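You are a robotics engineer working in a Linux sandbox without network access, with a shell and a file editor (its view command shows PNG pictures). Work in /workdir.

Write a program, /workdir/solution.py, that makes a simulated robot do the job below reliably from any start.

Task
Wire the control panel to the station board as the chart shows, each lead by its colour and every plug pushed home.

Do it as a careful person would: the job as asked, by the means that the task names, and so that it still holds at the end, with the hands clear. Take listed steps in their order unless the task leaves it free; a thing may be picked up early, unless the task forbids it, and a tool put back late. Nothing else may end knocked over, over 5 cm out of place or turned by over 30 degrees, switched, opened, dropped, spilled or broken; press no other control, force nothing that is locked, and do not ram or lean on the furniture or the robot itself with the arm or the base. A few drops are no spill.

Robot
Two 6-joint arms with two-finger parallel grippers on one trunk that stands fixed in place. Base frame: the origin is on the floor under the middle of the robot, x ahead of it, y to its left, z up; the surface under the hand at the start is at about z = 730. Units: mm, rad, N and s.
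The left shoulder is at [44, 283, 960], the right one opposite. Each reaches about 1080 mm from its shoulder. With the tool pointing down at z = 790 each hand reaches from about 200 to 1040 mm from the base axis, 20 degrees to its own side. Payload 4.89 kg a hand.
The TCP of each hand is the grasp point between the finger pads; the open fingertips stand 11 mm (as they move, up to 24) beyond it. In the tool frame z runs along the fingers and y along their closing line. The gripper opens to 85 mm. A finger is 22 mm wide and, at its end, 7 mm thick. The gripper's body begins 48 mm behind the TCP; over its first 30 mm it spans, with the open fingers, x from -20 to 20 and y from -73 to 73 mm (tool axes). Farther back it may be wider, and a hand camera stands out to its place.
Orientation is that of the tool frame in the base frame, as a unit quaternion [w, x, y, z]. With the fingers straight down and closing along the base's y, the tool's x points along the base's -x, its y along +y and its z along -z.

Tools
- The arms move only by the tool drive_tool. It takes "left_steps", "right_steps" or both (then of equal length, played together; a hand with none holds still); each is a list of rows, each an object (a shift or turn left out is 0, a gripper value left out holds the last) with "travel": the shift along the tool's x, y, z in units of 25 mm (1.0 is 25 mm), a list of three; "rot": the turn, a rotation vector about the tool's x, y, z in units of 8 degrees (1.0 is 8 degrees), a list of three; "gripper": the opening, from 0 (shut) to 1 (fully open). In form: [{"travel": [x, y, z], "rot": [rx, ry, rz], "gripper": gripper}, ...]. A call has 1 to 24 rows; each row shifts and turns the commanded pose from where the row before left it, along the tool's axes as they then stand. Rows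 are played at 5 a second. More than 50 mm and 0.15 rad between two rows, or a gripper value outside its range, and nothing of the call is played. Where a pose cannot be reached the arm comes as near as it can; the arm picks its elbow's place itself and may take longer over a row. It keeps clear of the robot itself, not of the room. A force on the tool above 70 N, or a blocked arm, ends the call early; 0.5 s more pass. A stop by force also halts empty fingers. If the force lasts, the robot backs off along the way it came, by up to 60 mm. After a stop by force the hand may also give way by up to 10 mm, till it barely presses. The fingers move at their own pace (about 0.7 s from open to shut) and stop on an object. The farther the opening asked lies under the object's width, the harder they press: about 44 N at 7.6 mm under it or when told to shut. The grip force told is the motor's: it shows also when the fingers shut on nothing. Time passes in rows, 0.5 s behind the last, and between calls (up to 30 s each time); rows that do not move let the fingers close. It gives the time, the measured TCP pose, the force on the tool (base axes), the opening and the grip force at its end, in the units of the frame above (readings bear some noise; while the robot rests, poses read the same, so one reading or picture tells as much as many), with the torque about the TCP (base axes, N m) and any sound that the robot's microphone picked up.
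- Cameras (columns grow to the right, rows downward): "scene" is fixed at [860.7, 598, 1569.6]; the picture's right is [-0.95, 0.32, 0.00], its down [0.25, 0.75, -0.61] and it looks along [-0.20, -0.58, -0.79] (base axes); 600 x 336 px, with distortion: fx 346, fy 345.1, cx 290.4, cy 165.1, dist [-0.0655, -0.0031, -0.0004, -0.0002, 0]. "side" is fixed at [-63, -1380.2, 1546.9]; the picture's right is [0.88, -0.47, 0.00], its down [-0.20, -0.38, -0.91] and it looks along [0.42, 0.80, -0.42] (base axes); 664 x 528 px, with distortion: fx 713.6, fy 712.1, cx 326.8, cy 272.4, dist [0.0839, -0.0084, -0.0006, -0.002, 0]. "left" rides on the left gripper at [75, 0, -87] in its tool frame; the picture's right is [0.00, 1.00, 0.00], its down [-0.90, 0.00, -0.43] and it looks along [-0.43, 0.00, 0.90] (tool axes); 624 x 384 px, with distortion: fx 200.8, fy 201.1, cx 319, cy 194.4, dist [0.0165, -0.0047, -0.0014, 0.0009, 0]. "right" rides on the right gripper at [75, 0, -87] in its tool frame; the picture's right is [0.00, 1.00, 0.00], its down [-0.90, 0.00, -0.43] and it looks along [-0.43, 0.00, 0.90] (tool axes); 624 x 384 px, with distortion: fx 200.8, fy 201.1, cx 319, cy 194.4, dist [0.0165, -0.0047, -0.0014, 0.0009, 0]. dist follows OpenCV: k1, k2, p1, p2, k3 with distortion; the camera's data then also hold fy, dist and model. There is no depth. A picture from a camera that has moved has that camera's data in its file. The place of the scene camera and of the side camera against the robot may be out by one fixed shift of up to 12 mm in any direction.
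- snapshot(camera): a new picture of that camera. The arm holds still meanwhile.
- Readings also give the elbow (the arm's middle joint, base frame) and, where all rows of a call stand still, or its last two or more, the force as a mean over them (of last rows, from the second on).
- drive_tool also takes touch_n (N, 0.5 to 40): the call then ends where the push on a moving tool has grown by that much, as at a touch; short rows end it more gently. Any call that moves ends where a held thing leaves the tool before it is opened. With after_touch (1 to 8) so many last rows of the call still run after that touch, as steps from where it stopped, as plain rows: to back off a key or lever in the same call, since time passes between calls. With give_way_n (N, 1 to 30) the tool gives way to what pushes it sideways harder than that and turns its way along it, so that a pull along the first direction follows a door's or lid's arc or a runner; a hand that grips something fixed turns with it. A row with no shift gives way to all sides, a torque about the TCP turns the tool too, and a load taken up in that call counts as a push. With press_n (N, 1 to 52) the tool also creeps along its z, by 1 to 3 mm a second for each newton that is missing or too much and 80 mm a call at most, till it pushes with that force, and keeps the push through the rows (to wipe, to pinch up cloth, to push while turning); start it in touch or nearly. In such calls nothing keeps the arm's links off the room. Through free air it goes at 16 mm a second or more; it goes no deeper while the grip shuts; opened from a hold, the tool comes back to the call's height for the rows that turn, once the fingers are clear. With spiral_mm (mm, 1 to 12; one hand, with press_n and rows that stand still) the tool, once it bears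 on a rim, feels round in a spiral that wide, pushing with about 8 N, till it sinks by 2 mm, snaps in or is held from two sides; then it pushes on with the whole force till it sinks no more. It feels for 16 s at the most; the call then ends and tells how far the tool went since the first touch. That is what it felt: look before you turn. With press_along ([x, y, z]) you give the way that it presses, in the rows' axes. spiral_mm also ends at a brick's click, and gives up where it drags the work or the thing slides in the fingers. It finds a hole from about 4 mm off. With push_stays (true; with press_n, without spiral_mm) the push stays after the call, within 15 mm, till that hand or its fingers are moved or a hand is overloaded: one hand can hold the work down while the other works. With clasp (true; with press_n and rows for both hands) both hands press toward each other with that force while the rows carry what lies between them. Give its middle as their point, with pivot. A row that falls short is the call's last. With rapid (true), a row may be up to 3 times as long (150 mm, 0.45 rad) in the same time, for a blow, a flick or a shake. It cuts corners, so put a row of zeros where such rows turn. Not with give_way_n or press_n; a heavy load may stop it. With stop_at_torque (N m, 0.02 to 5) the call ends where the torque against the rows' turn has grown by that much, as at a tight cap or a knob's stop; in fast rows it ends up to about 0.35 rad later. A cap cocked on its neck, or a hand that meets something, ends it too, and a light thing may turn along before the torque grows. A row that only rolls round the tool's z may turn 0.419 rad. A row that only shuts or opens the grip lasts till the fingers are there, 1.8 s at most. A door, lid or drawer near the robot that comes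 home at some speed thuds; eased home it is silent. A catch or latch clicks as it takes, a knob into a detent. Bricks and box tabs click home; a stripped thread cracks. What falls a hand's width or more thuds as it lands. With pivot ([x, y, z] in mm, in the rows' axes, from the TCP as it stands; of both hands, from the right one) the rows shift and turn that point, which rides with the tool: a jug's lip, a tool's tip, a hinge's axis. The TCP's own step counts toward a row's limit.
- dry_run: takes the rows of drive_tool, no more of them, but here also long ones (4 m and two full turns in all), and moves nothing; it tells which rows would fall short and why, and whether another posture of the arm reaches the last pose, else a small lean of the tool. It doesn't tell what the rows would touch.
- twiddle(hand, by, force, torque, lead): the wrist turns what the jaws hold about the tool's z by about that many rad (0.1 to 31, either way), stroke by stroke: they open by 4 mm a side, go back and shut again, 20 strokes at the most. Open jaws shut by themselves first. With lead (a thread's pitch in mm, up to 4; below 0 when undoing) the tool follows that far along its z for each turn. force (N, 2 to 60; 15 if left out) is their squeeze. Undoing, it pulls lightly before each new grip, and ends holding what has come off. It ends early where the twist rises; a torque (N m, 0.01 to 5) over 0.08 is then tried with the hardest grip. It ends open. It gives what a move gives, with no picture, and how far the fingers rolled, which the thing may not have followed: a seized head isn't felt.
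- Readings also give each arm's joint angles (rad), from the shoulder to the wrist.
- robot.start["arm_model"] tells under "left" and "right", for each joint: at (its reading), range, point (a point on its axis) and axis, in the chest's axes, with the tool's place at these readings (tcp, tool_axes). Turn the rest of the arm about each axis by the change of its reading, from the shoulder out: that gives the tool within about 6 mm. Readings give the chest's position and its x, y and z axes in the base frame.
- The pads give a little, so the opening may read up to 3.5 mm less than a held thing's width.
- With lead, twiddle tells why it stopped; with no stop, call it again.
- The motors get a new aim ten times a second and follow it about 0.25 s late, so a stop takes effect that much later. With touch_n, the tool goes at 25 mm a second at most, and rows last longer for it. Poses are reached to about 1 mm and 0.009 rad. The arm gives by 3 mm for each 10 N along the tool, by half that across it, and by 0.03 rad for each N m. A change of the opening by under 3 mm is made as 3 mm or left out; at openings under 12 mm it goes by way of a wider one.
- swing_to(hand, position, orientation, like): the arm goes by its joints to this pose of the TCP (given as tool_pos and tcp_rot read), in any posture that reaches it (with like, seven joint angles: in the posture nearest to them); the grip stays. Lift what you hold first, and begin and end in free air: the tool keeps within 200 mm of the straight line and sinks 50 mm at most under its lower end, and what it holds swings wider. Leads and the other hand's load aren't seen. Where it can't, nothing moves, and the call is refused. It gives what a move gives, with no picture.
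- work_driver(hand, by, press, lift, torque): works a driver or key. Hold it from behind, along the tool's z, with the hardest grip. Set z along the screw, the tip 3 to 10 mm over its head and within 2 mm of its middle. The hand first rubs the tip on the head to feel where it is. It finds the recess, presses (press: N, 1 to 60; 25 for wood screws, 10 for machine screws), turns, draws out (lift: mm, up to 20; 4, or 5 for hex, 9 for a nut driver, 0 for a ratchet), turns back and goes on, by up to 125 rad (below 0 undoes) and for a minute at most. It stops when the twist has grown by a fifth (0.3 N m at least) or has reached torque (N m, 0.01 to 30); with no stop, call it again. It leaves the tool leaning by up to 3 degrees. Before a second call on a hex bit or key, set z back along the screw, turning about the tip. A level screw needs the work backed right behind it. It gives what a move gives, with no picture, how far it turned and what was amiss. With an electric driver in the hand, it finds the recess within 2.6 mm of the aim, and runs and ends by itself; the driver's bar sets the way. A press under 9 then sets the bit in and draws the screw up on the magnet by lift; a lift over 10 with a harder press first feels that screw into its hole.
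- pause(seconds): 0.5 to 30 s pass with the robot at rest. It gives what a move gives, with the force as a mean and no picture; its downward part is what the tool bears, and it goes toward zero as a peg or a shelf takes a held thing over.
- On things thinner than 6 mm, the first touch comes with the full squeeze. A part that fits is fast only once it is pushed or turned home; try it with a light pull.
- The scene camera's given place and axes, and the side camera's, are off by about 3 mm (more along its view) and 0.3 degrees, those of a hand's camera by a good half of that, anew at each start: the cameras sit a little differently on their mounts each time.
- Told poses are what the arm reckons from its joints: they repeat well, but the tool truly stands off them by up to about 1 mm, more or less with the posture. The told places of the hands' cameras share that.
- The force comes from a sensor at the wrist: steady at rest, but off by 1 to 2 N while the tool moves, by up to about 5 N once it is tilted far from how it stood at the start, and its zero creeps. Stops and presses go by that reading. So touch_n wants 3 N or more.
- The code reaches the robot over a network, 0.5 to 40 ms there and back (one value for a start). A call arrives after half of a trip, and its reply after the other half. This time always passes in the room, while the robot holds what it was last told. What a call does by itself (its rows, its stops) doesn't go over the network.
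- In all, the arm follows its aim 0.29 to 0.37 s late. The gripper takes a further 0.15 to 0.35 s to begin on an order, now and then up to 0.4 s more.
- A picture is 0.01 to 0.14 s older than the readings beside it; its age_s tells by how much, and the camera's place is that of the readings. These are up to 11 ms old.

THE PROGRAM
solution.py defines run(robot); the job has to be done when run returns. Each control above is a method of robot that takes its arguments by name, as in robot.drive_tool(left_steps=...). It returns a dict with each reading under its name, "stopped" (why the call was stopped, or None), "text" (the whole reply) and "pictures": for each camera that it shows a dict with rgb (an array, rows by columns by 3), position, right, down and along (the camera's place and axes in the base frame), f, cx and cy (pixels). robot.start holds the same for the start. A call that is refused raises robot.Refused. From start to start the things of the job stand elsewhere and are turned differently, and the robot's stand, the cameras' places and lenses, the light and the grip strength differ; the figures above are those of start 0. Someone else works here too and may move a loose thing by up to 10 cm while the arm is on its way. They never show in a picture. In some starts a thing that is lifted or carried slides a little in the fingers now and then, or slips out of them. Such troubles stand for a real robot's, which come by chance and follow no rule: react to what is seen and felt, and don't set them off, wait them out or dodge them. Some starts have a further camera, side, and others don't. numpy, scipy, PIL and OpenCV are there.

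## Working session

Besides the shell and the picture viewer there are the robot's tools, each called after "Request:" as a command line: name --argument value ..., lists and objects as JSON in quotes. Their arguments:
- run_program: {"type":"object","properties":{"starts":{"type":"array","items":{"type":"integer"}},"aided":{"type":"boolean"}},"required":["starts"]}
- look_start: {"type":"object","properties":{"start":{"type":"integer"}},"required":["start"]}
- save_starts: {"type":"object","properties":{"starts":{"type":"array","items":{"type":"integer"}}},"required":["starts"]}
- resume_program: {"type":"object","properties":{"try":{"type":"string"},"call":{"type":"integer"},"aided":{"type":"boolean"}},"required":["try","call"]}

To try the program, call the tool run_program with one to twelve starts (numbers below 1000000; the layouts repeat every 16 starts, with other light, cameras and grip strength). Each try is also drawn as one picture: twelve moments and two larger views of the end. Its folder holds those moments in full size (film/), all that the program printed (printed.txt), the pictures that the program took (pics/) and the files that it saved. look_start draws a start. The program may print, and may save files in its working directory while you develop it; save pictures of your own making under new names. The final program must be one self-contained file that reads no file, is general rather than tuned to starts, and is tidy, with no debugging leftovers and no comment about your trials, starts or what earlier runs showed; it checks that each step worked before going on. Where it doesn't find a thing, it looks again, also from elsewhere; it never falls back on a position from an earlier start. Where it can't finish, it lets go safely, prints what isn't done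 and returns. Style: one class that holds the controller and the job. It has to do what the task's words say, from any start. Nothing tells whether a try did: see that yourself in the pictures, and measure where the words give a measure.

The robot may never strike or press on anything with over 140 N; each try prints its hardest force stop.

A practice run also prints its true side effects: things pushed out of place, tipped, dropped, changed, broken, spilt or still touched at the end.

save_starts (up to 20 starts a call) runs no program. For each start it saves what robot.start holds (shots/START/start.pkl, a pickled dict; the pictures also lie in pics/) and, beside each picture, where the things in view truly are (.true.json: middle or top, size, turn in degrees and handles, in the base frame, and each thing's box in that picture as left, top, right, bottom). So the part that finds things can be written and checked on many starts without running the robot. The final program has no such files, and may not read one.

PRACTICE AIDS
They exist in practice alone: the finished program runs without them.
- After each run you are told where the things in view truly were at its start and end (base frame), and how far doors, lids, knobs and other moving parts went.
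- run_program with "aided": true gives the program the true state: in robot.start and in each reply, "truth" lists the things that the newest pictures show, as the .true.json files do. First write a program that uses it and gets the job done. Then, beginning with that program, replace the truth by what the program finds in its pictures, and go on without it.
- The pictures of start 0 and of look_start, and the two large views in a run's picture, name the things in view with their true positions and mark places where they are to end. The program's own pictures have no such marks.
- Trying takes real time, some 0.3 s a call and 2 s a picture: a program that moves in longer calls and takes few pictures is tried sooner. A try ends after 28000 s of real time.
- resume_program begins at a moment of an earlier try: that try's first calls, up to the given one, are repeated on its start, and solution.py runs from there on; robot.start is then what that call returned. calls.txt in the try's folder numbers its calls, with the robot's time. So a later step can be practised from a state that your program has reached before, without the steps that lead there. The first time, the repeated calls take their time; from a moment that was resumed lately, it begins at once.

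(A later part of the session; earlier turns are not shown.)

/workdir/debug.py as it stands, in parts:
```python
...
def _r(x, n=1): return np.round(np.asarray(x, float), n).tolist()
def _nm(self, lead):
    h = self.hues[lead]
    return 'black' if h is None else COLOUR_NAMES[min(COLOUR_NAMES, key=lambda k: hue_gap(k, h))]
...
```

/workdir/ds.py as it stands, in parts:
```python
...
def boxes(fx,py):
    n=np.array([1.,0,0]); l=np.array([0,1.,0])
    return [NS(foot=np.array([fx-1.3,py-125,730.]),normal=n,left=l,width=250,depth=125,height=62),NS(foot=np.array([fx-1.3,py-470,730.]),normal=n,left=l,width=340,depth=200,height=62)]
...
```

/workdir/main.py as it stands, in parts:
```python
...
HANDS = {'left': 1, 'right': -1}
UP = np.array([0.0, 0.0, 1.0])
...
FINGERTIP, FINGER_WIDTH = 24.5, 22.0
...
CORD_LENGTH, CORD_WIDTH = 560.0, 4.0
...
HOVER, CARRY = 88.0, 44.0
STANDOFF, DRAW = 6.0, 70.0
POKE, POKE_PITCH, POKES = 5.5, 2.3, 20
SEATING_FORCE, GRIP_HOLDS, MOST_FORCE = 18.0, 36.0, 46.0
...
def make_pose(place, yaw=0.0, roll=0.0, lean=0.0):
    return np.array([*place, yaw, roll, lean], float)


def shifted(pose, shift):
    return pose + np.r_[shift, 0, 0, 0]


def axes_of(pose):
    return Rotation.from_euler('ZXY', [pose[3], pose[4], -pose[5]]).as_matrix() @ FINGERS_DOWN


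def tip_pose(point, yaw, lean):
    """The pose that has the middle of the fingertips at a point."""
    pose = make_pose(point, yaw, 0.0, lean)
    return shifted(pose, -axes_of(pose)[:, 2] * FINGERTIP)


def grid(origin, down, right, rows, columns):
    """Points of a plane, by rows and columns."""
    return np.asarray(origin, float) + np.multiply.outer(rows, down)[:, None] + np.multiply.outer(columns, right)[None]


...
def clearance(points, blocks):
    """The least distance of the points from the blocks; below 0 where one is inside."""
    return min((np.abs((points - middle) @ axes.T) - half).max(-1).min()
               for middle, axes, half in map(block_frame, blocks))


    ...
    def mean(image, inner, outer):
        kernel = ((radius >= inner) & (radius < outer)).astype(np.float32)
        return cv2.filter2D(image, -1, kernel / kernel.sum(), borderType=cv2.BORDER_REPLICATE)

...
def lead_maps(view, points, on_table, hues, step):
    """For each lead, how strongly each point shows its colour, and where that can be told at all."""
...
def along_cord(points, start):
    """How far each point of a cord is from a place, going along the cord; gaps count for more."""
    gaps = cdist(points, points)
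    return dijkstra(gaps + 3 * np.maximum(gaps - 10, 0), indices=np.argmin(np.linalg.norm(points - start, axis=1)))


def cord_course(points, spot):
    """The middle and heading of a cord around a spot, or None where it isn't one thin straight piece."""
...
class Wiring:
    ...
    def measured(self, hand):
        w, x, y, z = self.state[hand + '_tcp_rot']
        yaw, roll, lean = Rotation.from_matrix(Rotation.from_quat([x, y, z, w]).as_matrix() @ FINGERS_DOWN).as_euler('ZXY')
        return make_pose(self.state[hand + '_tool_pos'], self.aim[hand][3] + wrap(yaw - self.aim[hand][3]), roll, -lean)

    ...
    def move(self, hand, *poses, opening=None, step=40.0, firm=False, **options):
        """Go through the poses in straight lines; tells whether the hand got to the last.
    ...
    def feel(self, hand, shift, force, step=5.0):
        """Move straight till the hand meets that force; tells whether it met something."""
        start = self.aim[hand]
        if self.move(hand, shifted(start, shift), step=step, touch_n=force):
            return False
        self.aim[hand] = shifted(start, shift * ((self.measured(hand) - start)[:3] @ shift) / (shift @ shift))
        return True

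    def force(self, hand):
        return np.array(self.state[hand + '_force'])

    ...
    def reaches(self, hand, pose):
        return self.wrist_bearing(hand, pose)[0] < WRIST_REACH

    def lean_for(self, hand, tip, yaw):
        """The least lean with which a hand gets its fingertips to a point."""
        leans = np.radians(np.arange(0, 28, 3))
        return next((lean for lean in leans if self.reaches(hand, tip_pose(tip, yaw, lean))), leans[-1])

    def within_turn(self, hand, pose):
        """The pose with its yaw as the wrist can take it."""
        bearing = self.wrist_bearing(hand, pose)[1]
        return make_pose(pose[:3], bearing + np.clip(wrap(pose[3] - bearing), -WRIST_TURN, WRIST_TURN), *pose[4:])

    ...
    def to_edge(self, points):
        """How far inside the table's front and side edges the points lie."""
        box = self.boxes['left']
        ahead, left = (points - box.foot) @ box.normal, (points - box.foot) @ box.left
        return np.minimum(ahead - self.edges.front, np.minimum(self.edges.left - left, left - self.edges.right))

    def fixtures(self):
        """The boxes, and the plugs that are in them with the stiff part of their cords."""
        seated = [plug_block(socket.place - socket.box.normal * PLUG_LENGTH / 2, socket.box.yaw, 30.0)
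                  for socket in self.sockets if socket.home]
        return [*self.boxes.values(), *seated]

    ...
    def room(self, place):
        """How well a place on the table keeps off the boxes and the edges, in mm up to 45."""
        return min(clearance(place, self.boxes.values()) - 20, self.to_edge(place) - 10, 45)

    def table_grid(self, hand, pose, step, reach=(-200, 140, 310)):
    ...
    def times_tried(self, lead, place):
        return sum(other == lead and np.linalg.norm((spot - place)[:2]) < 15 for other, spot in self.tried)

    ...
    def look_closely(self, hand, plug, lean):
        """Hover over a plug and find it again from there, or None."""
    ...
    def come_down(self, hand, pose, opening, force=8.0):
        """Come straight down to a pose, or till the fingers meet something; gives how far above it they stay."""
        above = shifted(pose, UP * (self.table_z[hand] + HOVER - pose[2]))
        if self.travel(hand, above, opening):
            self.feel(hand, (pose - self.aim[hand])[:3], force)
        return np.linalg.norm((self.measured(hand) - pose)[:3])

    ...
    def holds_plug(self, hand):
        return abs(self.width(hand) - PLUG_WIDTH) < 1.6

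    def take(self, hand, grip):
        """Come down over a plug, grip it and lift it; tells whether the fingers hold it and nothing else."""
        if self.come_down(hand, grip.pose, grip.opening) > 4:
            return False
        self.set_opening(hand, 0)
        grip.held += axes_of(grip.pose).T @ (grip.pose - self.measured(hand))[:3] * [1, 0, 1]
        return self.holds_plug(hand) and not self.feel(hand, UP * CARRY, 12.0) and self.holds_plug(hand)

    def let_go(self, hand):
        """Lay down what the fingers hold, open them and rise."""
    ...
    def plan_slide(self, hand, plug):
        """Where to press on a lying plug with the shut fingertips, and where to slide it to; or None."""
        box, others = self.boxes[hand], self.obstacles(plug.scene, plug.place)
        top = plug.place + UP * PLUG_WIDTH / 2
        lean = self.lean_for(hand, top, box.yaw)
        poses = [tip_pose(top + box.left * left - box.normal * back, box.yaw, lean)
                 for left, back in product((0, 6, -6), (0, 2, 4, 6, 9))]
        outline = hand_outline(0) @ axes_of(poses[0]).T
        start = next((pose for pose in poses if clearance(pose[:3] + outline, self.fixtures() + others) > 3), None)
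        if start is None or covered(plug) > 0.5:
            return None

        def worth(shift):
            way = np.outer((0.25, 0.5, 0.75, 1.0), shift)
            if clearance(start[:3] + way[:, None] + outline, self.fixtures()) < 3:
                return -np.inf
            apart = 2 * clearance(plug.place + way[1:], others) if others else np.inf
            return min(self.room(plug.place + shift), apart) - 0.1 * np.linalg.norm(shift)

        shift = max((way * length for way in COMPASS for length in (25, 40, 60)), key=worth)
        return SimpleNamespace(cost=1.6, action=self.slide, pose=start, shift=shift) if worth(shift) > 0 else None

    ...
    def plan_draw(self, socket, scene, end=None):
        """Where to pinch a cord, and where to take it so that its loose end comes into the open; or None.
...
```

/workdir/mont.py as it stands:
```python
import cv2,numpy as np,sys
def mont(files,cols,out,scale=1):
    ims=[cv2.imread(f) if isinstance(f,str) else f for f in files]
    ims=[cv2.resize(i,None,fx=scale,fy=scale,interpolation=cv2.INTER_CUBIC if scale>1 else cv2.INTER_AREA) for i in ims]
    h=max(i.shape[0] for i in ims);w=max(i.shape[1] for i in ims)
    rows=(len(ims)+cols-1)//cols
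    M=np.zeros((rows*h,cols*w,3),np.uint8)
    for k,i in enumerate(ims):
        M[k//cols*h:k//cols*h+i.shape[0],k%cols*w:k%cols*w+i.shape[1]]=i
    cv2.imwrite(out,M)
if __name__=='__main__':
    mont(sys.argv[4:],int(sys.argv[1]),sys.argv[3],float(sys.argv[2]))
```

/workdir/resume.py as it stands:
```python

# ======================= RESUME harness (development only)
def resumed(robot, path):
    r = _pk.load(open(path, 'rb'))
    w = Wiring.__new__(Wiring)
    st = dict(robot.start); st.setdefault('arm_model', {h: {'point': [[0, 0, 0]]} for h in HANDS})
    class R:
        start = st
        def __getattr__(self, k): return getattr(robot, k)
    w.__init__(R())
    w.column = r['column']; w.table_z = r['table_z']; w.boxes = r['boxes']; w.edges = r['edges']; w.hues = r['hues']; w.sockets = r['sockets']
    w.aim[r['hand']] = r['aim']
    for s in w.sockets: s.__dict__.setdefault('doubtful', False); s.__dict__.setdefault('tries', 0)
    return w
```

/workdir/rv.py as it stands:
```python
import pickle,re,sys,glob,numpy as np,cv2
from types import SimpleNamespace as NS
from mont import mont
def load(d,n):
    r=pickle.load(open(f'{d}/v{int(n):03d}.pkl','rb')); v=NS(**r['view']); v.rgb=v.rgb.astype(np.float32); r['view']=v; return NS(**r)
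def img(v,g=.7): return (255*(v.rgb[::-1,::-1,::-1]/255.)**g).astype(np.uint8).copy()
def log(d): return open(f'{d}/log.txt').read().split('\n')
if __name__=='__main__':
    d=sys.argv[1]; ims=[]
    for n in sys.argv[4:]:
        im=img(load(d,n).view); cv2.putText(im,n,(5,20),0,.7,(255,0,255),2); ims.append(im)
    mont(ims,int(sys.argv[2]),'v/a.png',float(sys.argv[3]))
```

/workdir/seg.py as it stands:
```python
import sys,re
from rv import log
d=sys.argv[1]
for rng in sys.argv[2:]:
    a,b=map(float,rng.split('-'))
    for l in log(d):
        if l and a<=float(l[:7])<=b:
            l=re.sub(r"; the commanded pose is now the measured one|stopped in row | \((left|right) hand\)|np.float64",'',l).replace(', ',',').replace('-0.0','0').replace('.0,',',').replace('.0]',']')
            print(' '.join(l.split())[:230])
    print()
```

```bash
cd /workdir && python seg.py runs/015_start57 44-60 | cut -c1-260; diff <(sed -n '/def slide/,/def find_pinch/p' runs/015_start57/solution.py) <(sed -n '/def slide/,/def find_pinch/p' main.py)
```

```text
44.1 c26 l 10 [] [694.8,392,960.4] [0,0,0] F [-0.2,-0.2,-0.1] w 85.3
44.1 c27 look 9 left
46.1 c28 r 2 [] [697,-167,960.2] [0,0,0] F [0.1,-0.3,0.2] w 85.3
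46.1 c29 look 10 right
46.1 c29 LOOSE 10/10 redL(665,387,89,0.01) redR(662,-212,-89,0.02) blaR(557,-276,-90,0.07) blaL(552,324,89,0.10) bluL(730,346,89,0.02) bluR(751,-247,-85,0.06) greL(652,477,83,0.01) greR(592,-118,-96,0.06) yelL(743,492,89,0.05) yel
46.1 c29 WIRE yellow board
49.8 c30 r 11 [] [798.8,-109.3,817.4] [-70,0,0] F [-0.8,-0.4,0.9] w 30.5
49.8 c31 look 11 right
49.8 c31 GRIP [794.2,-103.6,736.6] -73.6 0.0 None
53.4 c32 r 11 [] [789.7,-102.8,817.8] [0,0,0] F [0,-0.4,0.6] w 0.0
56.5 c33 r 13 ['touch_n'] [789.9,-103.4,767.7] [0,0,0] F [-0.3,-0.2,1.6] w 0.0 ["13: the force on the tool changed by as much as was asked; the commanded pose now lies on the row's line,as far along as the tool got"]
58.2 c34 r 17 [] [779.4,-100.7,767.9] [0,0,0] F [-0.6,0.1,1.6] w 0.0 ['stops so far: 1,the hardest at 70 N','6: the force on the tool passed its limit at 70 N (the readings are from after the stop)']
59.5 c35 r 3 [] [780.2,-101.2,817.3] [0,0,0] F [-0.2,-0.4,-0.2] w 0.0 ['stops so far: 1,the hardest at 70 N']
59.5 c35 PINCH [794.2,-103.6,736.6] None
59.5 c35 NOTE draw yellow board w0.0
59.5 c35 RESULT yellow board False nogrip slideX

1,11c1,5
<     def slide(self, hand, plug):
<         """Press on a lying plug with the shut fingertips and slide it into the open; tells whether that was done."""
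<         box, others = self.boxes[hand], self.obstacles(plug.scene, plug.place)
<         top = plug.place + UP * PLUG_WIDTH / 2
<         lean = self.lean_for(hand, top, box.yaw)
<         poses = [tip_pose(top + box.left * left - box.normal * back, box.yaw, lean)
<                  for left, back in product((0, 6, -6), (0, 4, 8))]
<         outline = hand_outline(0) @ axes_of(poses[0]).T
<         start = next((pose for pose in poses if clearance(pose[:3] + outline, self.fixtures() + others) > 3), None)
<         if start is None or covered(plug) > 0.5:
<             return False
---
>     def slide(self, socket, plan):
>         hand = socket.hand
>         if 2 < self.come_down(hand, shifted(plan.pose, -UP * 6), 0, 4.0) < 10:
>             self.move(hand, shifted(self.aim[hand], plan.shift), step=3.0, firm=True, press_n=6.0)
>             self.aim[hand][:3] = self.measured(hand)[:3]
13,325c7
<         def worth(shift):
<             way = np.outer((0.25, 0.5, 0.75, 1.0), shift)
<             if clearance(start[:3] + way[:, None] + outline, self.fixtures()) < 3:
<                 return -np.inf
<             apart = 2 * clearance(plug.place + way[1:], others) if others else np.inf
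<             return min(self.room(plug.place + shift), apart) - 0.1 * np.linalg.norm(shift)
< 
<         shift = max((heading(turn) * length for turn in np.radians(np.arange(0, 360, 15)) for length in (25, 40, 60)),
<                     key=worth)
<         if worth(shift) < 0 or not 2 < self.come_down(hand, shifted(start, -UP * 6), 0, 4.0) < 10:
<             return False
<         pressed = shifted(self.aim[hand], -UP * 3)
<         return self.move(hand, pressed, shifted(pressed, shift), step=4.0, firm=True)
< 
<     def plan_pinch(self, hand, lead, scene, points, end):
<         """Where a cord can be pinched nearest to its end: the pose and the length of cord up to there, or None."""
<         blocks = self.fixtures() + [plug_block(plug.place, plug.yaw) for plug in scene.plugs]
<         others = scene.points[scene.others[lead] > 0.5]
<         lengths = along_cord(points, end)
<         for k in np.argsort(lengths)[::4]:
<             course = 35 < lengths[k] < CORD_LENGTH / 2 and cord_course(points, points[k])
<             if not course or self.times_tried(lead, course[0]) or np.any(np.linalg.norm(others - course[0], axis=1) < 18):
<                 continue
<             for yaw in (course[1], course[1] + np.pi):
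<                 pose = self.within_turn(hand, make_pose(course[0] + UP * (FINGERTIP - CORD_WIDTH / 2), yaw))
<                 if self.reaches(hand, pose) and clearance(pose[:3] + hand_outline(24) @ axes_of(pose).T, blocks) > 5:
<                     return pose, lengths[k]
<         return None
< 
<     def draw_out(self, socket, scene, end=None):
<         """Pinch a cord near its loose end, by default the last that shows of it, and draw that end into the open."""
<         hand, lead = socket.hand, socket.lead
<         mate = next(other for other in self.sockets if other.lead == lead and other is not socket)
<         points = cord_points(scene, lead)
<         if len(points) < 20:
<             return
<         if end is None:
<             end = points[np.argmax(along_cord(points, mate.place))]
<         pinch = self.plan_pinch(hand, lead, scene, points, end)
<         if pinch is None:
<             return
<         pose, length = pinch
<         self.tried.append((lead, pose[:3]))
< 
<         def worth(way):
<             goal = end + way * (length + 70)
<             slack = CORD_LENGTH - 60 - length - np.linalg.norm(goal - mate.place)
<             return (self.room(end + way * 70) + 2 * min(self.room(goal) - 35, slack, 0)
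<                     - 0.1 * np.linalg.norm(goal - pose[:3]))
< 
<         goal = end + max(map(heading, np.radians(np.arange(0, 360, 10))), key=worth) * (length + 70)
<         if self.room(goal) < 20 or not 1 < self.come_down(hand, shifted(pose, -UP * 4), 24, 4.0) < 7:
<             return
<         self.set_opening(hand, 0)
<         if self.holds(hand) and self.width(hand) < 1.7 * CORD_WIDTH and not self.feel(hand, UP * 20, 8.0):
<             self.feel(hand, (goal - pose[:3]) * [1, 1, 0], 5.0)
< 
<     # ------------------------------------------------------------ plugging in
< 
<     def socket_lean(self, socket):
<         return self.lean_for(socket.hand, socket.place - socket.box.normal * PLUG_LENGTH / 2, socket.box.yaw)
< 
<     def socket_pose(self, socket, lean, held):
<         """The pose in which a plug, held with its middle at held in the tool's axes, is home."""
<         box = socket.box
<         pose = make_pose(socket.place - box.normal * PLUG_LENGTH / 2, box.yaw, 0.0, lean)
<         return shifted(pose, (np.median(box.offsets, 0) if box.offsets else 0) - axes_of(pose) @ held)
< 
<     def insert(self, hand, socket, grip):
<         """Carry the held plug to its socket and push it in; where the socket isn't found, carry it back."""
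<         box = socket.box
<         home = self.socket_pose(socket, grip.pose[5], grip.held)
<         ready = shifted(home, -box.normal * (PIN + STANDOFF))
<         if self.move(hand, *self.way_across(self.aim[hand], ready, box, ready[2] + 20), ready, step=25.0):
<             since, resting = len(self.sounds), self.force(hand)
<             if self.find_hole(hand, box, resting, since):
<                 socket.home = self.push_home(hand, box, resting, since, GRIP_HOLDS)
<                 socket.doubtful = not socket.home
<                 if socket.home:
<                     known = np.median(box.offsets, 0) if box.offsets else 0
<                     box.offsets.append(known + (self.measured(hand) - home)[:3])
<                 self.set_opening(hand, 26)
<                 return
<             self.move(hand, shifted(self.aim[hand], box.normal * ((ready - self.aim[hand])[:3] @ box.normal)), step=4.0)
<             socket.doubtful = not self.holds_plug(hand)
<         if self.holds(hand):
<             spot = make_pose(grip.pose[:3], grip.pose[3], 0.0, grip.pose[5])
<             self.move(hand, *self.way_across(self.aim[hand], spot, box, ready[2] + 20)[:-1], step=25.0)
< 
<     def find_hole(self, hand, box, resting, since):
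<         """Touch the box with the pin, and poke around that spot till the pin sinks in."""
<         for _ in range(3):
<             if not self.holds_plug(hand):
<                 return False
<             self.feel(hand, box.normal * (STANDOFF + PIN), 4.0, step=0.7)
<             contact = self.aim[hand]
<             if not self.move(hand, shifted(contact, box.normal * POKE), step=2.0, firm=True):
<                 return False
<             if (resting - self.force(hand)) @ box.normal > 4 or self.heard('snap', since):
<                 break
<         spots = [POKE_PITCH * (box.left * column * 0.87 + UP * (row + column % 2 / 2))
<                  for column, row in product(range(-3, 4), range(-4, 4))]
<         spots.sort(key=lambda spot: np.hypot(spot @ box.left * (1.7 if box.offsets else 1.05), spot[2]))
< 
<         def sunk():
<             return (self.measured(hand) - contact)[:3] @ box.normal
< 
<         def poke(spot):
<             clear = [shifted(self.aim[hand], -box.normal * (POKE + 4)), shifted(contact, spot - box.normal * 4)]
<             return (self.move(hand, *clear, step=10.0) and self.holds_plug(hand)
<                     and self.move(hand, shifted(contact, spot + box.normal * POKE), step=2.5, firm=True))
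< 
<         depths = [sunk()]
<         for spot in spots[1:POKES]:
<             if self.heard('snap', since) or max(depths) > min(*depths, 0.4) + 1.2:
<                 break
<             if not poke(spot):
<                 return False
<             depths.append(sunk())
<         deepest = int(np.argmax(depths))
<         return self.heard('snap', since) or (max(depths) > min(*depths, 0.4) + 1.2
<                                              and (deepest == len(depths) - 1 or poke(spots[deepest])))
< 
<     def push_home(self, hand, box, resting, since, most):
<         """Push straight on, step by step, till the plug has snapped in and sits firm; then ease off."""
<         for _ in range(9):
<             push = (resting - self.force(hand)) @ box.normal
<             if push > (SEATING_FORCE if self.heard('snap', since) else most):
<                 break
<             yielded = (self.measured(hand) - self.aim[hand])[:3]
<             sideways = yielded - box.normal * (yielded @ box.normal)
<             if not self.move(hand, shifted(self.aim[hand], box.normal * 2.5 + sideways * 0.7), step=1.5, firm=True):
<                 break
<         self.move(hand, make_pose(self.measured(hand)[:3], *self.aim[hand][3:]), firm=True)
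<         return self.heard('snap', since)
< 
<     def press_from_behind(self, socket):
<         """Settle a doubt: straddle the plug's tail and push on its shoulders; an empty socket gives no resistance."""
<         hand, box = socket.hand, socket.box
<         home = shifted(self.socket_pose(socket, self.socket_lean(socket), [0, 0, FINGERTIP - 5]),
<                        -box.normal * (PLUG_LENGTH + FINGER_WIDTH) / 2)
<         socket.doubtful = False
<         if self.come_down(hand, shifted(home, -box.normal * (PIN + 4)), 26) < 4:
<             self.set_opening(hand, 9)
<             since, resting = len(self.sounds), self.force(hand)
<             socket.home = self.feel(hand, box.normal * (PIN + 9), 5.0, step=1.5) and (
<                 self.push_home(hand, box, resting, since, MOST_FORCE)
<                 or abs((self.measured(hand) - home)[:3] @ box.normal) < 3)
<             self.move(hand, shifted(self.aim[hand], -box.normal * 4))
<             self.set_opening(hand, 26)
<         self.let_go(hand)
< 
<     def inspect(self, hand):
<         """Look at the plugs in a hand's box; those that don't show in their lead's colour are in doubt."""
<         box = self.boxes[hand]
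<         self.travel(hand, self.facing(box, 10, 40 * HANDS[hand], 170, 20), FULL_OPENING)
<         points = grid(np.mean(box.places, 0), box.normal, box.left, np.arange(-80.0, -14), np.arange(-150.0, 150))
<         maps, _ = lead_maps(self.look(hand), points, True, self.hues, 1.0)
<         for socket in self.sockets:
<             if socket.box is box and socket.home:
<                 body = np.linalg.norm(points - socket.place + box.normal * (PLUG_LENGTH - 5), axis=-1) < 4
<                 socket.doubtful |= maps[socket.lead][body].mean() < 0.25
<         self.travel(hand, self.lookout(hand))
< 
<     # ------------------------------------------------------------ the whole job
< 
<     def work_on(self, sighted, scene):
<         """Try once to get a loose plug into its socket, or else to give the fingers room around it."""
<         socket, hand = sighted.socket, sighted.socket.hand
<         lean = self.socket_lean(socket)
<         self.tried.append((sighted.lead, sighted.place))
<         plug = self.look_closely(hand, sighted, lean)
<         if plug is None:
<             return
<         grip = self.plan_grip(hand, plug, lean)
<         if grip and grip.cost < 1.5 + 0.5 * socket.tries:
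<             if self.take(hand, grip):
<                 self.insert(hand, socket, grip)
<         elif not self.slide(hand, plug):
<             self.let_go(hand)
<             self.draw_out(socket, scene, plug.place)
< 
<     def settle_doubts(self):
<         for socket in self.sockets:
<             if socket.doubtful:
<                 self.press_from_behind(socket)
<                 self.travel(socket.hand, self.lookout(socket.hand))
< 
<     def wire(self):
<         """Work on the open sockets till each has its plug or has had all its tries."""
<         while any(socket.tries < TRIES for socket in self.open_sockets()):
<             loose, scenes = self.search()
<             plug = min((plug for plug in loose if plug.socket.tries < TRIES),
<                        key=lambda plug: self.urgency(plug, loose), default=None)
<             socket = plug.socket if plug else min(self.open_sockets(), key=lambda socket: socket.tries)
<             if plug:
<                 self.work_on(plug, scenes[socket.hand])
<             else:
<                 self.draw_out(socket, scenes[socket.hand])
<             socket.tries += 1
<             self.let_go(socket.hand)
<             self.travel(socket.hand, self.lookout(socket.hand), FULL_OPENING)
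<             self.settle_doubts()
<             if not self.open_sockets():
<                 for hand in HANDS:
<                     self.inspect(hand)
<                 self.settle_doubts()
< 
<     def describe(self, socket):
<         hue = self.hues[socket.lead]
<         colour = 'black' if hue is None else COLOUR_NAMES[min(COLOUR_NAMES, key=lambda known: hue_gap(known, hue))]
<         return f'the {colour} lead is not home in the {socket.box.name}'
< 
<     def run(self):
<         try:
<             self.survey()
<             self.wire()
<         except Exception as reason:
<             print('Stopped:', reason)
<             for hand in HANDS:
<                 self.let_go(hand)
<         if not self.sockets:
<             print('Not done: no lead is plugged in')
<         for socket in self.open_sockets():
<             print('Not done:', self.describe(socket))
< 
< 
< def run(robot):
<     Wiring(robot).run()
< 
< 
< # ======================= DEBUG (development only)
< import pickle as _pk
< _Base = Wiring
< def _r(x, n=1): return np.round(np.asarray(x, float), n).tolist()
< def _nm(self, lead):
<     h = self.hues[lead]
<     return 'black' if h is None else COLOUR_NAMES[min(COLOUR_NAMES, key=lambda k: hue_gap(k, h))]
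< class Wiring(_Base):
<     n = 0; calls = 0; stat = ''; peak = 0; since = 0
<     def log(self, *a):
<         with open('log.txt', 'a') as f: print('%6.1f c%d' % (self.state['time_s'], self.calls), *a, file=f)
<     def drive(self, hand, rows, **o):
<         ok = super().drive(hand, rows, **o)
<         self.calls += (len(rows) + 23) // 24
<         extra = [l for l in self.state['text'].split('\n') if not l.startswith(('left_', 'right_', 'chest', 'time', 'left joints', 'right joints'))]
<         p = self.measured(hand)
<         if not self.heard('snap', self.since): self.peak = max(self.peak, -self.force(hand)[0])
<         if 'left the tool' in self.state['text']: self.stat += ' SLIP'
<         self.log('  ', hand[0], len(rows), list(o), _r(p[:3]), _r(np.degrees(p[3:]), 0), 'F', self.state[hand + '_force'], 'w', self.width(hand), extra or '')
<         return ok
<     def look(self, hand):
<         v = super().look(hand); self.calls += 1; self.n += 1
<         d = dict(vars(v)); d['rgb'] = v.rgb.astype(np.uint8)
<         _pk.dump(dict(view=d, hand=hand, aim=self.aim[hand], meas=self.measured(hand), table_z=dict(self.table_z), boxes=self.boxes, edges=self.edges, hues=self.hues, sockets=self.sockets, column=self.column), open('v%03d.pkl' % self.n, 'wb'))
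<         self.log('look', self.n, hand)
<         return v
<     def survey(self):
<         super().survey()
<         self.log('SURVEY table', self.table_z, self.edges, _r([h or -1 for h in self.hues]))
<         for b in self.boxes.values(): self.log(b.name, _r(b.foot), _r(np.degrees(b.yaw), 2), b.width, _r(b.places[0]), _r(b.places[-1]))
<         self.log([(_nm(self, s.lead), s.box.name, _r(s.place[1], 0)) for s in self.sockets])
<     def loose_plugs(self, scenes):
<         l = super().loose_plugs(scenes)
<         self.log('LOOSE %d/%d' % (len(l), len(self.open_sockets())), ' '.join('%s%s(%d,%d,%d,%.2f)' % (_nm(self, p.lead)[:3], p.socket.hand[0].upper(), *p.place[:2], np.degrees(p.yaw), p.misfit) for p in l))
<         return l
<     def plan_grip(self, hand, plug, lean):
<         g = super().plan_grip(hand, plug, lean)
<         self.log('GRIP', _r(plug.place), _r(np.degrees(plug.yaw)), _r(plug.misfit, 2), g and (_r(g.cost, 2), _r(g.pose[:3]), _r(np.degrees(g.pose[3:])), g.opening, _r(g.held)))
<         self.stat += ' nogrip' if g is None else ' c%.1f' % g.cost
<         return g
<     def find_hole(self, hand, box, resting, since):
<         if DEBUG_INHAND: self.look(hand)
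<         c = self.calls; r = super().find_hole(hand, box, resting, since)
<         self.log('HOLE', r, 'pokes', (self.calls - c) // 2); self.stat += ' p%d%s' % ((self.calls - c) // 2, '' if r else 'X')
<         return r
<     def push_home(self, hand, box, resting, since, most):
<         self.peak = -self.force(hand)[0]; self.since = since; r = super().push_home(hand, box, resting, since, most)
<         self.log('PUSH', r); self.stat += ' f%d%s' % (self.peak, '' if r else 'X')
<         return r
<     def take(self, hand, grip):
<         r = super().take(hand, grip)
<         if not r: self.stat += ' takeX(w%.0f)' % self.width(hand)
<         return r
<     def slide(self, hand, plug):
<         r = super().slide(hand, plug); self.stat += ' slide' + ('' if r else 'X')
<         return r
<     def plan_pinch(self, hand, lead, scene, points, end):
<         r = super().plan_pinch(hand, lead, scene, points, end); self.log('PINCH', _r(end), r and (_r(r[0]), _r(r[1])))
<         return r
<     def draw_out(self, socket, scene, end=None):
<         super().draw_out(socket, scene, end)
<         self.log('NOTE', 'draw', _nm(self, socket.lead), socket.box.name, 'blind' if end is None else '', 'w%.1f' % self.width(socket.hand))
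<     def press_from_behind(self, socket):
<         self.stat = ''; super().press_from_behind(socket)
<         self.log('NOTE', 'press', _nm(self, socket.lead), socket.box.name, socket.home, self.stat)
<     def search(self):
<         n = self.n; r = super().search()
<         if self.n > n + 2: self.log('NOTE', 'search', (self.n - n) // 2, '%d/%d' % (len(r[0]), len(self.open_sockets())))
<         return r
<     def work_on(self, plug, scene):
<         s = plug.socket; self.log('WIRE', _nm(self, plug.lead), s.box.name)
<         self.stat = ''
<         super().work_on(plug, scene)
<         self.log('RESULT', _nm(self, plug.lead), s.box.name, s.home, self.stat, _r(s.box.offsets[-1]) if s.home else '')
<     def wire(self):
<         try: super().wire()
<         except Exception:
<             import traceback; traceback.print_exc(file=__import__('sys').stdout); raise
<     def run(self):
<         super().run()
<         print('home', sum(s.home for s in self.sockets), 'tries', sum(s.tries for s in self.sockets), 't', self.state['time_s'], 'sounds', [s[7:] for s in self.sounds if s != 'heard: snap'])
< DEBUG_INHAND = False
---
>     def find_pinch(self, hand, lead, scene, points, end):
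```

```bash
cd /workdir && cat > x2.py <<'EOF'
def run(robot):
    w = resumed(robot, '/workdir/runs/015_start57/v010.pkl')
    hand = 'right'; box = w.boxes[hand]
    w.aim['left'] = w.measured('left')
    plug = SimpleNamespace(place=np.array([592., -118, 737]), yaw=np.radians(-96), lead=[k for k in range(5) if _nm(w, k) == 'green'][0])
    for name, opening, roll, lean, press in (('flat', 0, 0, 0, 0), ('open5', 5, 0, 0, 0), ('lean8', 0, 0, 8, 0), ('roll6', 0, 6, 0, 0), ('both', 0, 5, 5, 0), ('press', 0, 0, 0, 6)):
        out = []
        for rep in range(3):
            p = w.look_closely(hand, plug, 0.0)
            if p is None: out.append('lost'); break
            plug = p
            pose = make_pose(plug.place + UP * 7, box.yaw, np.radians(roll), np.radians(lean))
            pose = shifted(pose, -axes_of(pose)[:, 2] * FINGERTIP)
            r = w.come_down(hand, shifted(pose, -UP * 6), opening, 4.0)
            z = w.aim[hand][2]; st = ''
            for sign in (1, -1, 1, -1):
                a = w.aim[hand].copy(); a[2] = z - (0 if press else 3)
                ok = w.move(hand, a, shifted(a, box.normal * 32 * sign), step=4.0, firm=True, **({'press_n': 6.0} if press else {}))
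                if press: w.aim[hand][:3] = w.measured(hand)[:3]
                st += '%d' % w.force(hand)[2] + ('' if ok else 'X') + ','
            out.append('%.1f:%s' % (r, st))
            w.let_go(hand)
        print(name, out, _r(plug.place, 0))
    print(w.state['text'].split('stops so far')[-1][:60])
EOF
cat main.py debug.py resume.py x2.py > solution.py
```

```text
(no output)
```

Request:
resume_program --try "015_start57" --call 29

```text
start 57: the program ran to its end; ended at 470 s after 190 calls; force stops 7, the hardest at 70 N; side effects: none; picture: runs/019_start57/film.png
truly, at the start (base frame, mm): red lead middle [664.0, 89.0, 733.0]; red plug middle [664.0, 390.0, 737.0], turned -61.0 degrees; red plug middle [662.0, -212.0, 737.0], turned -56.0 degrees; black lead middle [554.0, 23.0, 733.0]; black plug middle [550.0, 325.0, 737.0], turned -35.0 degrees; black plug middle [556.0, -278.0, 737.0], turned -127.0 degrees; blue lead middle [735.0, 51.0, 734.0]; blue plug middle [728.0, 350.0, 737.0], turned -160.0 degrees; blue plug middle [750.0, -248.0, 737.0], turned -149.0 degrees; green lead middle [622.0, 178.0, 733.0]; green plug middle [651.0, 478.0, 737.0], turned -42.0 degrees; green plug middle [591.0, -121.0, 737.0], turned -133.0 degrees; yellow lead middle [752.0, 193.0, 733.0]; yellow plug middle [741.0, 493.0, 737.0], turned -177.0 degrees; yellow plug middle [794.0, -103.0, 737.0], turned -155.0 degrees
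truly, at the end (base frame, mm): red lead middle [678.0, 90.0, 733.0]; red plug middle [664.0, 390.0, 737.0], turned 34.0 degrees; red plug middle [666.0, -208.0, 737.0], turned -43.0 degrees; black lead middle [554.0, 23.0, 733.0]; black plug middle [550.0, 325.0, 737.0], turned -35.0 degrees; black plug middle [556.0, -278.0, 737.0], turned -127.0 degrees; blue lead middle [756.0, 51.0, 733.0]; blue plug middle [728.0, 350.0, 737.0], turned 154.0 degrees; blue plug middle [760.0, -248.0, 737.0], turned -178.0 degrees; green lead middle [663.0, 181.0, 733.0]; green plug middle [650.0, 476.0, 737.0], turned -34.0 degrees; green plug middle [741.0, -105.0, 737.0], turned -142.0 degrees; yellow lead middle [758.0, 193.0, 733.0]; yellow plug middle [741.0, 493.0, 737.0], turned -172.0 degrees; yellow plug middle [792.0, -105.0, 737.0], turned 28.0 degrees
flat ['5.5:9,3X,1X,10,', '5.8:0,0,0,0,', '5.7:10,4X,10,7,'] [575.0, -119.0, 737.0]
open5 ['6.2:0,0,0,0,', '6.0:0,0,0,0,', '6.2:9,2X,9,0,'] [638.0, -123.0, 737.0]
lean8 ['6.6:10,0,3,0,', '6.7:10,1,6,0,', '6.8:11,4,12,0,'] [772.0, -93.0, 737.0]
roll6 ['5.9:8,7,9,7,', '8.7:12,3,8,0,', '6.0:9,7,8,0,'] [763.0, -90.0, 737.0]
both ['6.2:11,0,7,0X,', '6.3:15,6,14,0,', '6.0:8,4X,9,5,'] [755.0, -98.0, 737.0]
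press ['5.6:8,6,10,5,', '5.6:1X,5,6,5,', '5.8:5,4,5,5,'] [743.0, -102.0, 737.0]
: 7, the hardest at 70 N
```

```bash
cd /workdir && sed -i "s/for name, opening, roll, lean, press in .*/for name, opening, roll, lean, press in (('lean9', 0, 0, 9, 6), ('flat', 0, 0, 0, 6), ('roll6', 0, 6, 0, 6), ('lean15', 0, 0, 15, 6)):/; s/for rep in range(3)/for rep in range(10)/; s/for sign in (1, -1, 1, -1)/for sign in (1, -1, 1, -1) if plug.place[0] < 620 else (-1, 1, -1, 1)/; s/step=4.0/step=3.0/" x2.py && cat main.py debug.py resume.py x2.py > solution.py
```

```text
(no output)
```

Request:
resume_program --try "015_start57" --call 29

```text
start 57: the program ran to its end; ended at 845 s after 300 calls; force stops 5, the hardest at 70 N; side effects: none; picture: runs/020_start57/film.png
truly, at the start (base frame, mm): red lead middle [664.0, 89.0, 733.0]; red plug middle [664.0, 390.0, 737.0], turned -61.0 degrees; red plug middle [662.0, -212.0, 737.0], turned -56.0 degrees; black lead middle [554.0, 23.0, 733.0]; black plug middle [550.0, 325.0, 737.0], turned -35.0 degrees; black plug middle [556.0, -278.0, 737.0], turned -127.0 degrees; blue lead middle [735.0, 51.0, 734.0]; blue plug middle [728.0, 350.0, 737.0], turned -160.0 degrees; blue plug middle [750.0, -248.0, 737.0], turned -149.0 degrees; green lead middle [622.0, 178.0, 733.0]; green plug middle [651.0, 478.0, 737.0], turned -42.0 degrees; green plug middle [591.0, -121.0, 737.0], turned -133.0 degrees; yellow lead middle [752.0, 193.0, 733.0]; yellow plug middle [741.0, 493.0, 737.0], turned -177.0 degrees; yellow plug middle [794.0, -103.0, 737.0], turned -155.0 degrees
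truly, at the end (base frame, mm): red lead middle [740.0, 86.0, 733.0]; red plug middle [664.0, 377.0, 737.0], turned 49.0 degrees; red plug middle [784.0, -208.0, 737.0], turned 176.0 degrees; black lead middle [554.0, 23.0, 733.0]; black plug middle [550.0, 325.0, 737.0], turned -35.0 degrees; black plug middle [556.0, -278.0, 737.0], turned -127.0 degrees; blue lead middle [771.0, 50.0, 733.0]; blue plug middle [728.0, 347.0, 737.0], turned -177.0 degrees; blue plug middle [785.0, -247.0, 737.0], turned -16.0 degrees; green lead middle [709.0, 153.0, 743.0]; green plug middle [623.0, 440.0, 737.0], turned -110.0 degrees; green plug middle [813.0, -117.0, 802.0], turned -59.0 degrees; yellow lead middle [761.0, 189.0, 743.0]; yellow plug middle [741.0, 487.0, 737.0], turned 179.0 degrees; yellow plug middle [822.0, -92.0, 800.0], turned 119.0 degrees
lean9 ['6.5:4,0,4,8,', '6.3:0,4,8,3,', '6.4:1,4,8,3,', '6.5:0,4,8,3,', '6.6:0,3,7,6,', '6.5:0X,5,1,6,', '10.2:6,5,5,3X,', '6.7:1,2,6,6,', '10.2:0,5,7,4,', '9.6:4,4,0,6,'] [786.0, -118.0, 737.0]
flat ['7.3:5,7,5,6,', '5.6:3,5,0,6,', '9.1:5,0X,1,6,', '5.5:5,5,0X,9,', '5.6:2X,6,5,0,', '5.5:4,6,6,6,', '5.7:7,7,6,6,', '5.7:5,8,7,5,', '5.7:6,6,7,7,', '5.6:7,5,6,5,'] [769.0, -136.0, 737.0]
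roll6 ['5.8:6,8,6,6,', '6.1:5,5,7,6,', '5.9:5,5,5,4,', '6.0:7,5,6,6,', '5.9:5,5,6,6,', '6.2:5,4,5,6,', '5.7:6,6,6,6,', '6.0:5,6,6,5,', '6.1:5,5,5,6,', '5.9:4,5,6,6,'] [780.0, -134.0, 737.0]
lean15 ['7.2:0,1,8,2,', 'lost'] [779.0, -133.0, 737.0]
: 5, the hardest at 70 N
```

```bash
cd /workdir && python seg.py runs/017_start75 628-638 | cut -c1-170; python rv.py runs/017_start75 2 1 69 72; cp v/a.png v/b.png; python seg.py runs/017_start64 392-400 | grep -v "^[0-9.]* c[0-9]* [lr] " | cut -c1-200
```

```text
628.1 c373 r 7 [] [724.3,-178.5,818.2] [-36,0,0] F [0,0.3,0.7] w 30.2
628.1 c374 look 72 right
628.1 c374 GRIP [714.6,-171,737] -35.7 0.12 (0.91,[711.4,-168.7,759.5],[-35.7,0,0],30,[-4,0,22.5])
629.7 c375 r 2 [] [711.6,-169.4,818] [-36,0,0] F [0.5,0.1,0.7] w 30.2
632.9 c376 r 13 ['touch_n'] [711.6,-168.8,759.5] [-36,0,0] F [0,0.6,1] w 30.2
634.4 c377 r 1 [] [710.5,-169.7,759.1] [-36,0,0] F [-3.4,-1.7,1.5] w 14.0
635.9 c378 r 10 ['touch_n'] [710.5,-169.7,768.1] [-36,0,0] F [-1.9,-2.8,-1] w 14.0 ["5: the force on the tool changed by as much as was asked; the commanded pose now lies
635.9 c378 RESULT blue board False c0.9 takeX(w14)
637.1 c379 r 4 ['touch_n'] [710.3,-170,765.7] [-36,0,0] F [-2.6,-1.8,0.7] w 14.0 ["3: the force on the tool changed by as much as was asked; the commanded pose now lies o

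392.3 c222 NOTE press blue panel False
392.3 c223 look 36 left
392.3 c224 look 37 right
392.3 c224 LOOSE 5/5 redL(641,404,117,0.05) blaR(530,-340,-87,0.03) blaL(505,261,87,0.25) bluL(739,220,168,0.35) greR(599,-363,-80,0.02)
392.3 c224 WIRE blue panel
399.0 c226 look 38 left
399.0 c226 RESULT blue panel False noplan
```

View /workdir/v/b.png

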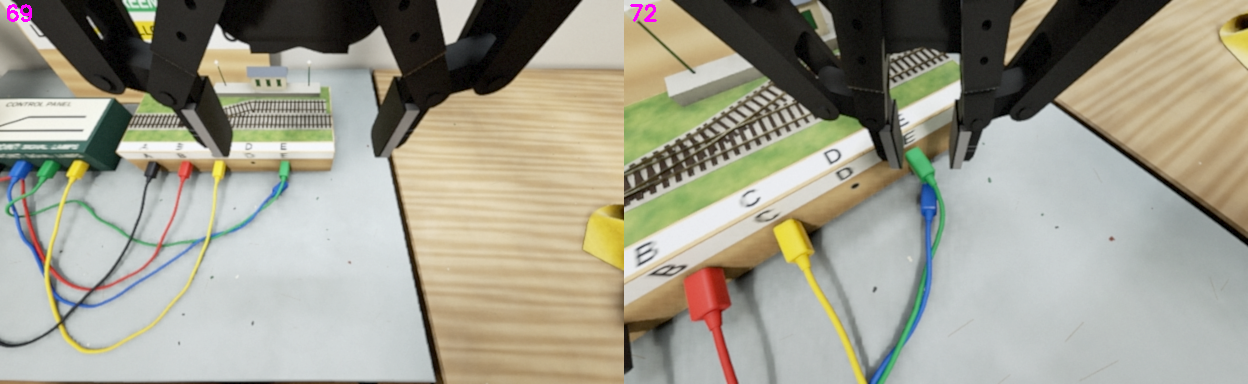

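```bash
cd /workdir
python - <<'EOF'
import re
s=open('main.py').read()
def rep(a,b,n=1):
    global s
    assert s.count(a)==n,(a,s.count(a))
    s=s.replace(a,b)
rep('''def tip_pose(point, yaw, lean):
    """The pose that has the middle of the fingertips at a point."""
    pose = make_pose(point, yaw, 0.0, lean)
''','''def tip_pose(point, yaw, roll, lean):
    """The pose that has the middle of the fingertips at a point."""
    pose = make_pose(point, yaw, roll, lean)
''')
rep("self.reaches(hand, tip_pose(tip, yaw, lean))), leans[-1])","self.reaches(hand, tip_pose(tip, yaw, 0.0, lean))), leans[-1])")
rep('''        """Where to press on a lying plug with the shut fingertips, and where to slide it to; or None."""''',
    '''        """Where to press on a lying plug with an edge of the shut fingertips, and where to slide it to; or None."""''')
rep("box.normal * back, box.yaw, lean)\n","box.normal * back, box.yaw, HANDS[hand] * EDGE_ROLL, lean)\n")
rep("STANDOFF, DRAW = 6.0, 70.0\n","STANDOFF, DRAW, EDGE_ROLL = 6.0, 85.0, 0.105\n")
rep('''    """How far each point of a cord is from a place, going along the cord; gaps count for more."""
    gaps = cdist(points, points)
    return dijkstra(gaps + 3 * np.maximum(gaps - 10, 0), indices=np.argmin(np.linalg.norm(points - start, axis=1)))
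''','''    """How far each point of a cord is from a place, going along the cord and across as few gaps as may be."""
    points = np.vstack([start, points])
    gaps = cdist(points, points) + 1e-3
    costs, before = dijkstra(gaps + 3 * np.maximum(gaps - 10, 0), indices=0, return_predecessors=True)
    lengths = np.zeros(len(points))
    for k in np.argsort(costs)[1:]:
        lengths[k] = lengths[before[k]] + gaps[k, before[k]]
    return lengths[1:]
''')
rep('''        """How well a place on the table keeps off the boxes and the edges, in mm up to 45."""
        return min(clearance(place, self.boxes.values()) - 20, self.to_edge(place) - 10, 45)
''','''        """How well a place on the table keeps off the fixtures and the edges, in mm up to 45."""
        return min(clearance(place, self.fixtures()) - 20, self.to_edge(place) - 10, 45)
''')
rep('''            course = 35 < lengths[k] < CORD_LENGTH / 2 and cord_course(points, points[k])
            if not course or self.times_tried(lead, course[0]) or np.any(np.linalg.norm(others - course[0], axis=1) < 18):
                continue
            for yaw in (course[1], course[1] + np.pi):
                pose = self.within_turn(hand, make_pose(course[0] + UP * (FINGERTIP - CORD_WIDTH / 2), yaw))
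''','''            course = 35 < lengths[k] < 0.6 * CORD_LENGTH and cord_course(points, points[k])
            if not course:
                continue
            spot, way = course
            if self.times_tried(lead, spot) or np.any(np.linalg.norm(others - spot, axis=1) < 18):
                continue
            for yaw in (way, way + np.pi):
                pose = self.within_turn(hand, make_pose(spot + UP * (FINGERTIP - CORD_WIDTH / 2), yaw))
''')
rep('''            slack = CORD_LENGTH - 60 - length - np.linalg.norm(goal - mate.place)
''','''            slack = (CORD_LENGTH - 60 - length - np.linalg.norm(goal - mate.place)) * mate.home
''')
rep('''        """Come down over a plug, grip it and lift it; tells whether the fingers hold it and nothing else."""
''','''        """Come down over a plug, grip it and lift it; tells whether the fingers hold it up, and nothing else.

        A plug that is caught under something is drawn out from there instead.
        """
''')
rep('''        return self.holds_plug(hand) and not self.feel(hand, UP * CARRY, 12.0) and self.holds_plug(hand)
''','''        if self.holds_plug(hand) and self.feel(hand, UP * CARRY, 12.0):
            self.move(hand, shifted(grip.pose, UP * 2), firm=True)
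            self.feel(hand, -self.boxes[hand].normal * min(DRAW, self.to_edge(grip.pose[:3]) / 2), 8.0)
            return False
        return self.holds_plug(hand)
''')
rep('''        if plug is None:
            return None
        grip = self.plan_grip''','''        if plug is None:
            return self.plan_draw(socket, scene, sighted.place) if failed else None
        grip = self.plan_grip''')
open('main.py','w').write(s)
EOF
awk 'length>120{print FILENAME":"FNR": "$0}' main.py
cat > i1.py <<'EOF'
import sys,glob,numpy as np,main as M,off
from rv import load
for d in sys.argv[1:]:
    fs=sorted(glob.glob(d+'/v*.pkl')); out=[]
    for f in fs[-4:]:
        r=load(d,int(f[-7:-4]))
        if abs(np.degrees(r.aim[5])-20)>2: continue
        box=r.boxes[r.hand]
        points = M.grid(np.mean(box.places, 0), box.normal, box.left, np.arange(-80.0, -14), np.arange(-150.0, 150))
        maps,_=M.lead_maps(r.view,points,True,r.hues,1.0)
        for s in r.sockets:
            if s.hand==r.hand and s.home:
                body = np.linalg.norm(points - s.place + box.normal * (M.PLUG_LENGTH - 5), axis=-1) < 4
                out.append('%.2f'%maps[s.lead][body].mean())
        out.append(f[-7:-4]+'|')
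    print(d[5:],*out)
EOF
python i1.py runs/015_* runs/017_*
```

```text
main.py:260:     points = grid(box.foot, UP, box.left, np.arange(52, 6, -0.5), np.arange(box.width / 2 + 10, -box.width / 2 - 10, -0.5))
main.py:527:         yaw, roll, lean = Rotation.from_matrix(Rotation.from_quat([x, y, z, w]).as_matrix() @ FINGERS_DOWN).as_euler('ZXY')
main.py:661:         if edges is None or not edges.right < (right.foot - left.foot) @ left.left < -(left.width + right.width) / 2 + 20:
main.py:713:                        match_writing([row.letter for row in rows], own.labels, (16, 16)) for hand, own in self.boxes.items()}
main.py:719:         self.sockets = [SimpleNamespace(lead=lead, hand=hand, box=self.boxes[hand], place=self.boxes[hand].places[number],
015_start48 0.92 0.62 0.75 0.64 0.81 042| 0.76 0.67 0.72 0.64 0.79 043|
015_start49 0.93 0.74 0.80 0.67 0.83 051| 0.80 0.66 0.77 0.64 0.85 052|
015_start54 0.89 0.72 0.78 0.62 0.77 048| 0.74 0.69 0.73 0.59 0.80 049|
015_start55 0.90 0.74 0.75 0.64 0.84 039| 0.76 0.72 0.72 0.60 0.80 040|
015_start57 0.93 0.74 0.80 0.68 0.84 054| 0.80 0.68 0.76 0.65 0.83 055|
015_start59 0.93 0.68 0.79 0.66 0.84 079| 0.79 0.70 0.75 0.62 0.83 080|
017_start64
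017_start66 0.93 0.76 0.79 0.66 0.82 048| 0.77 0.67 0.74 0.63 0.81 049|
017_start73 0.89 0.68 0.75 0.62 0.72 075| 0.79 0.76 0.22 0.68 0.78 076|
017_start75
```

```bash
cd /workdir && python rv.py runs/017_start73 2 1 76 74; python seg.py runs/017_start73 700-752 | cut -c1-150 | tail -32
```

```text
714.3 c421 r 2 [] [786.6,-80.8,781.2] [0,0,0] F [-5.8,-1.5,1.1] w 13.9
714.3 c421 PUSH True
716.4 c422 r 1 [] [785.8,-80.7,781.2] [0,0,0] F [-1.8,-0.7,0.4] w 25.8
716.4 c422 RESULT blue board True c6.5 p1 f21 [3.1,0.6,-1.1]
717.5 c423 r 2 [] [785.5,-82,813.6] [0,0,0] F [-5.7,-4.4,-6.1] w 26.5
719.3 c424 r 6 [] [697.6,-162.2,960.8] [0,0,0] F [0.3,0,-0.5] w 84.7
720.9 c425 l 5 [] [795.2,339,899.5] [0,0,20] F [-0.1,-0.4,-0.9] w 85.3
720.9 c426 look 75 left
722.6 c427 l 5 [] [695.3,390.5,959.6] [0,0,0] F [-0.1,-0.3,-0.9] w 85.3
724.2 c428 r 5 [] [790.8,-83.1,899.7] [0,0,20] F [-0.1,-1,1] w 84.7
724.2 c429 look 76 right
725.9 c430 r 5 [] [696.1,-163.4,960.2] [0,0,0] F [-0.3,0.1,0.3] w 84.7
727.7 c431 r 6 [] [754.1,-79.7,817.2] [0,0,0] F [-0.4,-0.6,0.6] w 25.5
730.1 c432 r 9 ['touch_n'] [754.2,-79.9,778.5] [0,0,0] F [-0.4,-0.3,0.7] w 25.5
731.4 c433 r 1 [] [754.2,-79.8,778.6] [0,0,0] F [-0.6,0.1,0.9] w 9.5
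733.7 c434 r 14 ['touch_n'] [764.1,-80.5,778.4] [0,0,0] F [-2.5,-1.5,0.5] w 8.8 ["9: the force on the tool changed by as much as was asked; the comman
735.6 c435 r 3 [] [765,-80.3,778.5] [0,0,0] F [-7,0.3,1.8] w 10.9
736.8 c436 r 3 [] [765.6,-80,778.6] [0,0,-1] F [-12,-1,2.7] w 10.9
738.0 c437 r 3 [] [766.4,-79.9,778.6] [0,0,-1] F [-16.4,-1,3.7] w 10.9
739.3 c438 r 3 [] [766.7,-79.4,778.8] [0,0,-1] F [-23,-2.3,4.7] w 10.9
740.5 c439 r 3 [] [767,-79.2,779] [0,0,-2] F [-31.9,-1.7,6.5] w 10.9
741.7 c440 r 3 [] [767.3,-78.7,779.3] [0,0,-2] F [-37.9,-3.7,8] w 10.9
743.0 c441 r 3 [] [767.3,-78.7,779.6] [0,0,-2] F [-44.7,-4.2,9.2] w 10.9
744.2 c442 r 3 [] [767.5,-78.6,780] [0,-1,-3] F [-50.9,-6.1,10.8] w 10.9
745.9 c443 r 2 [] [766.3,-79,779.9] [0,0,0] F [-2.1,-1,-0.3] w 10.5 ['2: the held thing left the tool']
745.9 c443 PUSH False
746.9 c444 r 2 [] [762.9,-78.4,780.5] [0,0,0] F [0.8,-0.9,0.3] w 9.9
748.1 c445 r 1 [] [762.8,-78.4,780.6] [0,0,0] F [0.6,-0.3,0.5] w 25.8
749.2 c446 r 2 [] [762.7,-78.8,817.5] [0,0,0] F [-0.5,-0.3,0.1] w 25.8
751.0 c447 r 6 [] [696.5,-163,959] [0,0,0] F [0,0,-0.1] w 85.3
751.0 c447 NOTE press blue board True SLIP f50X
```

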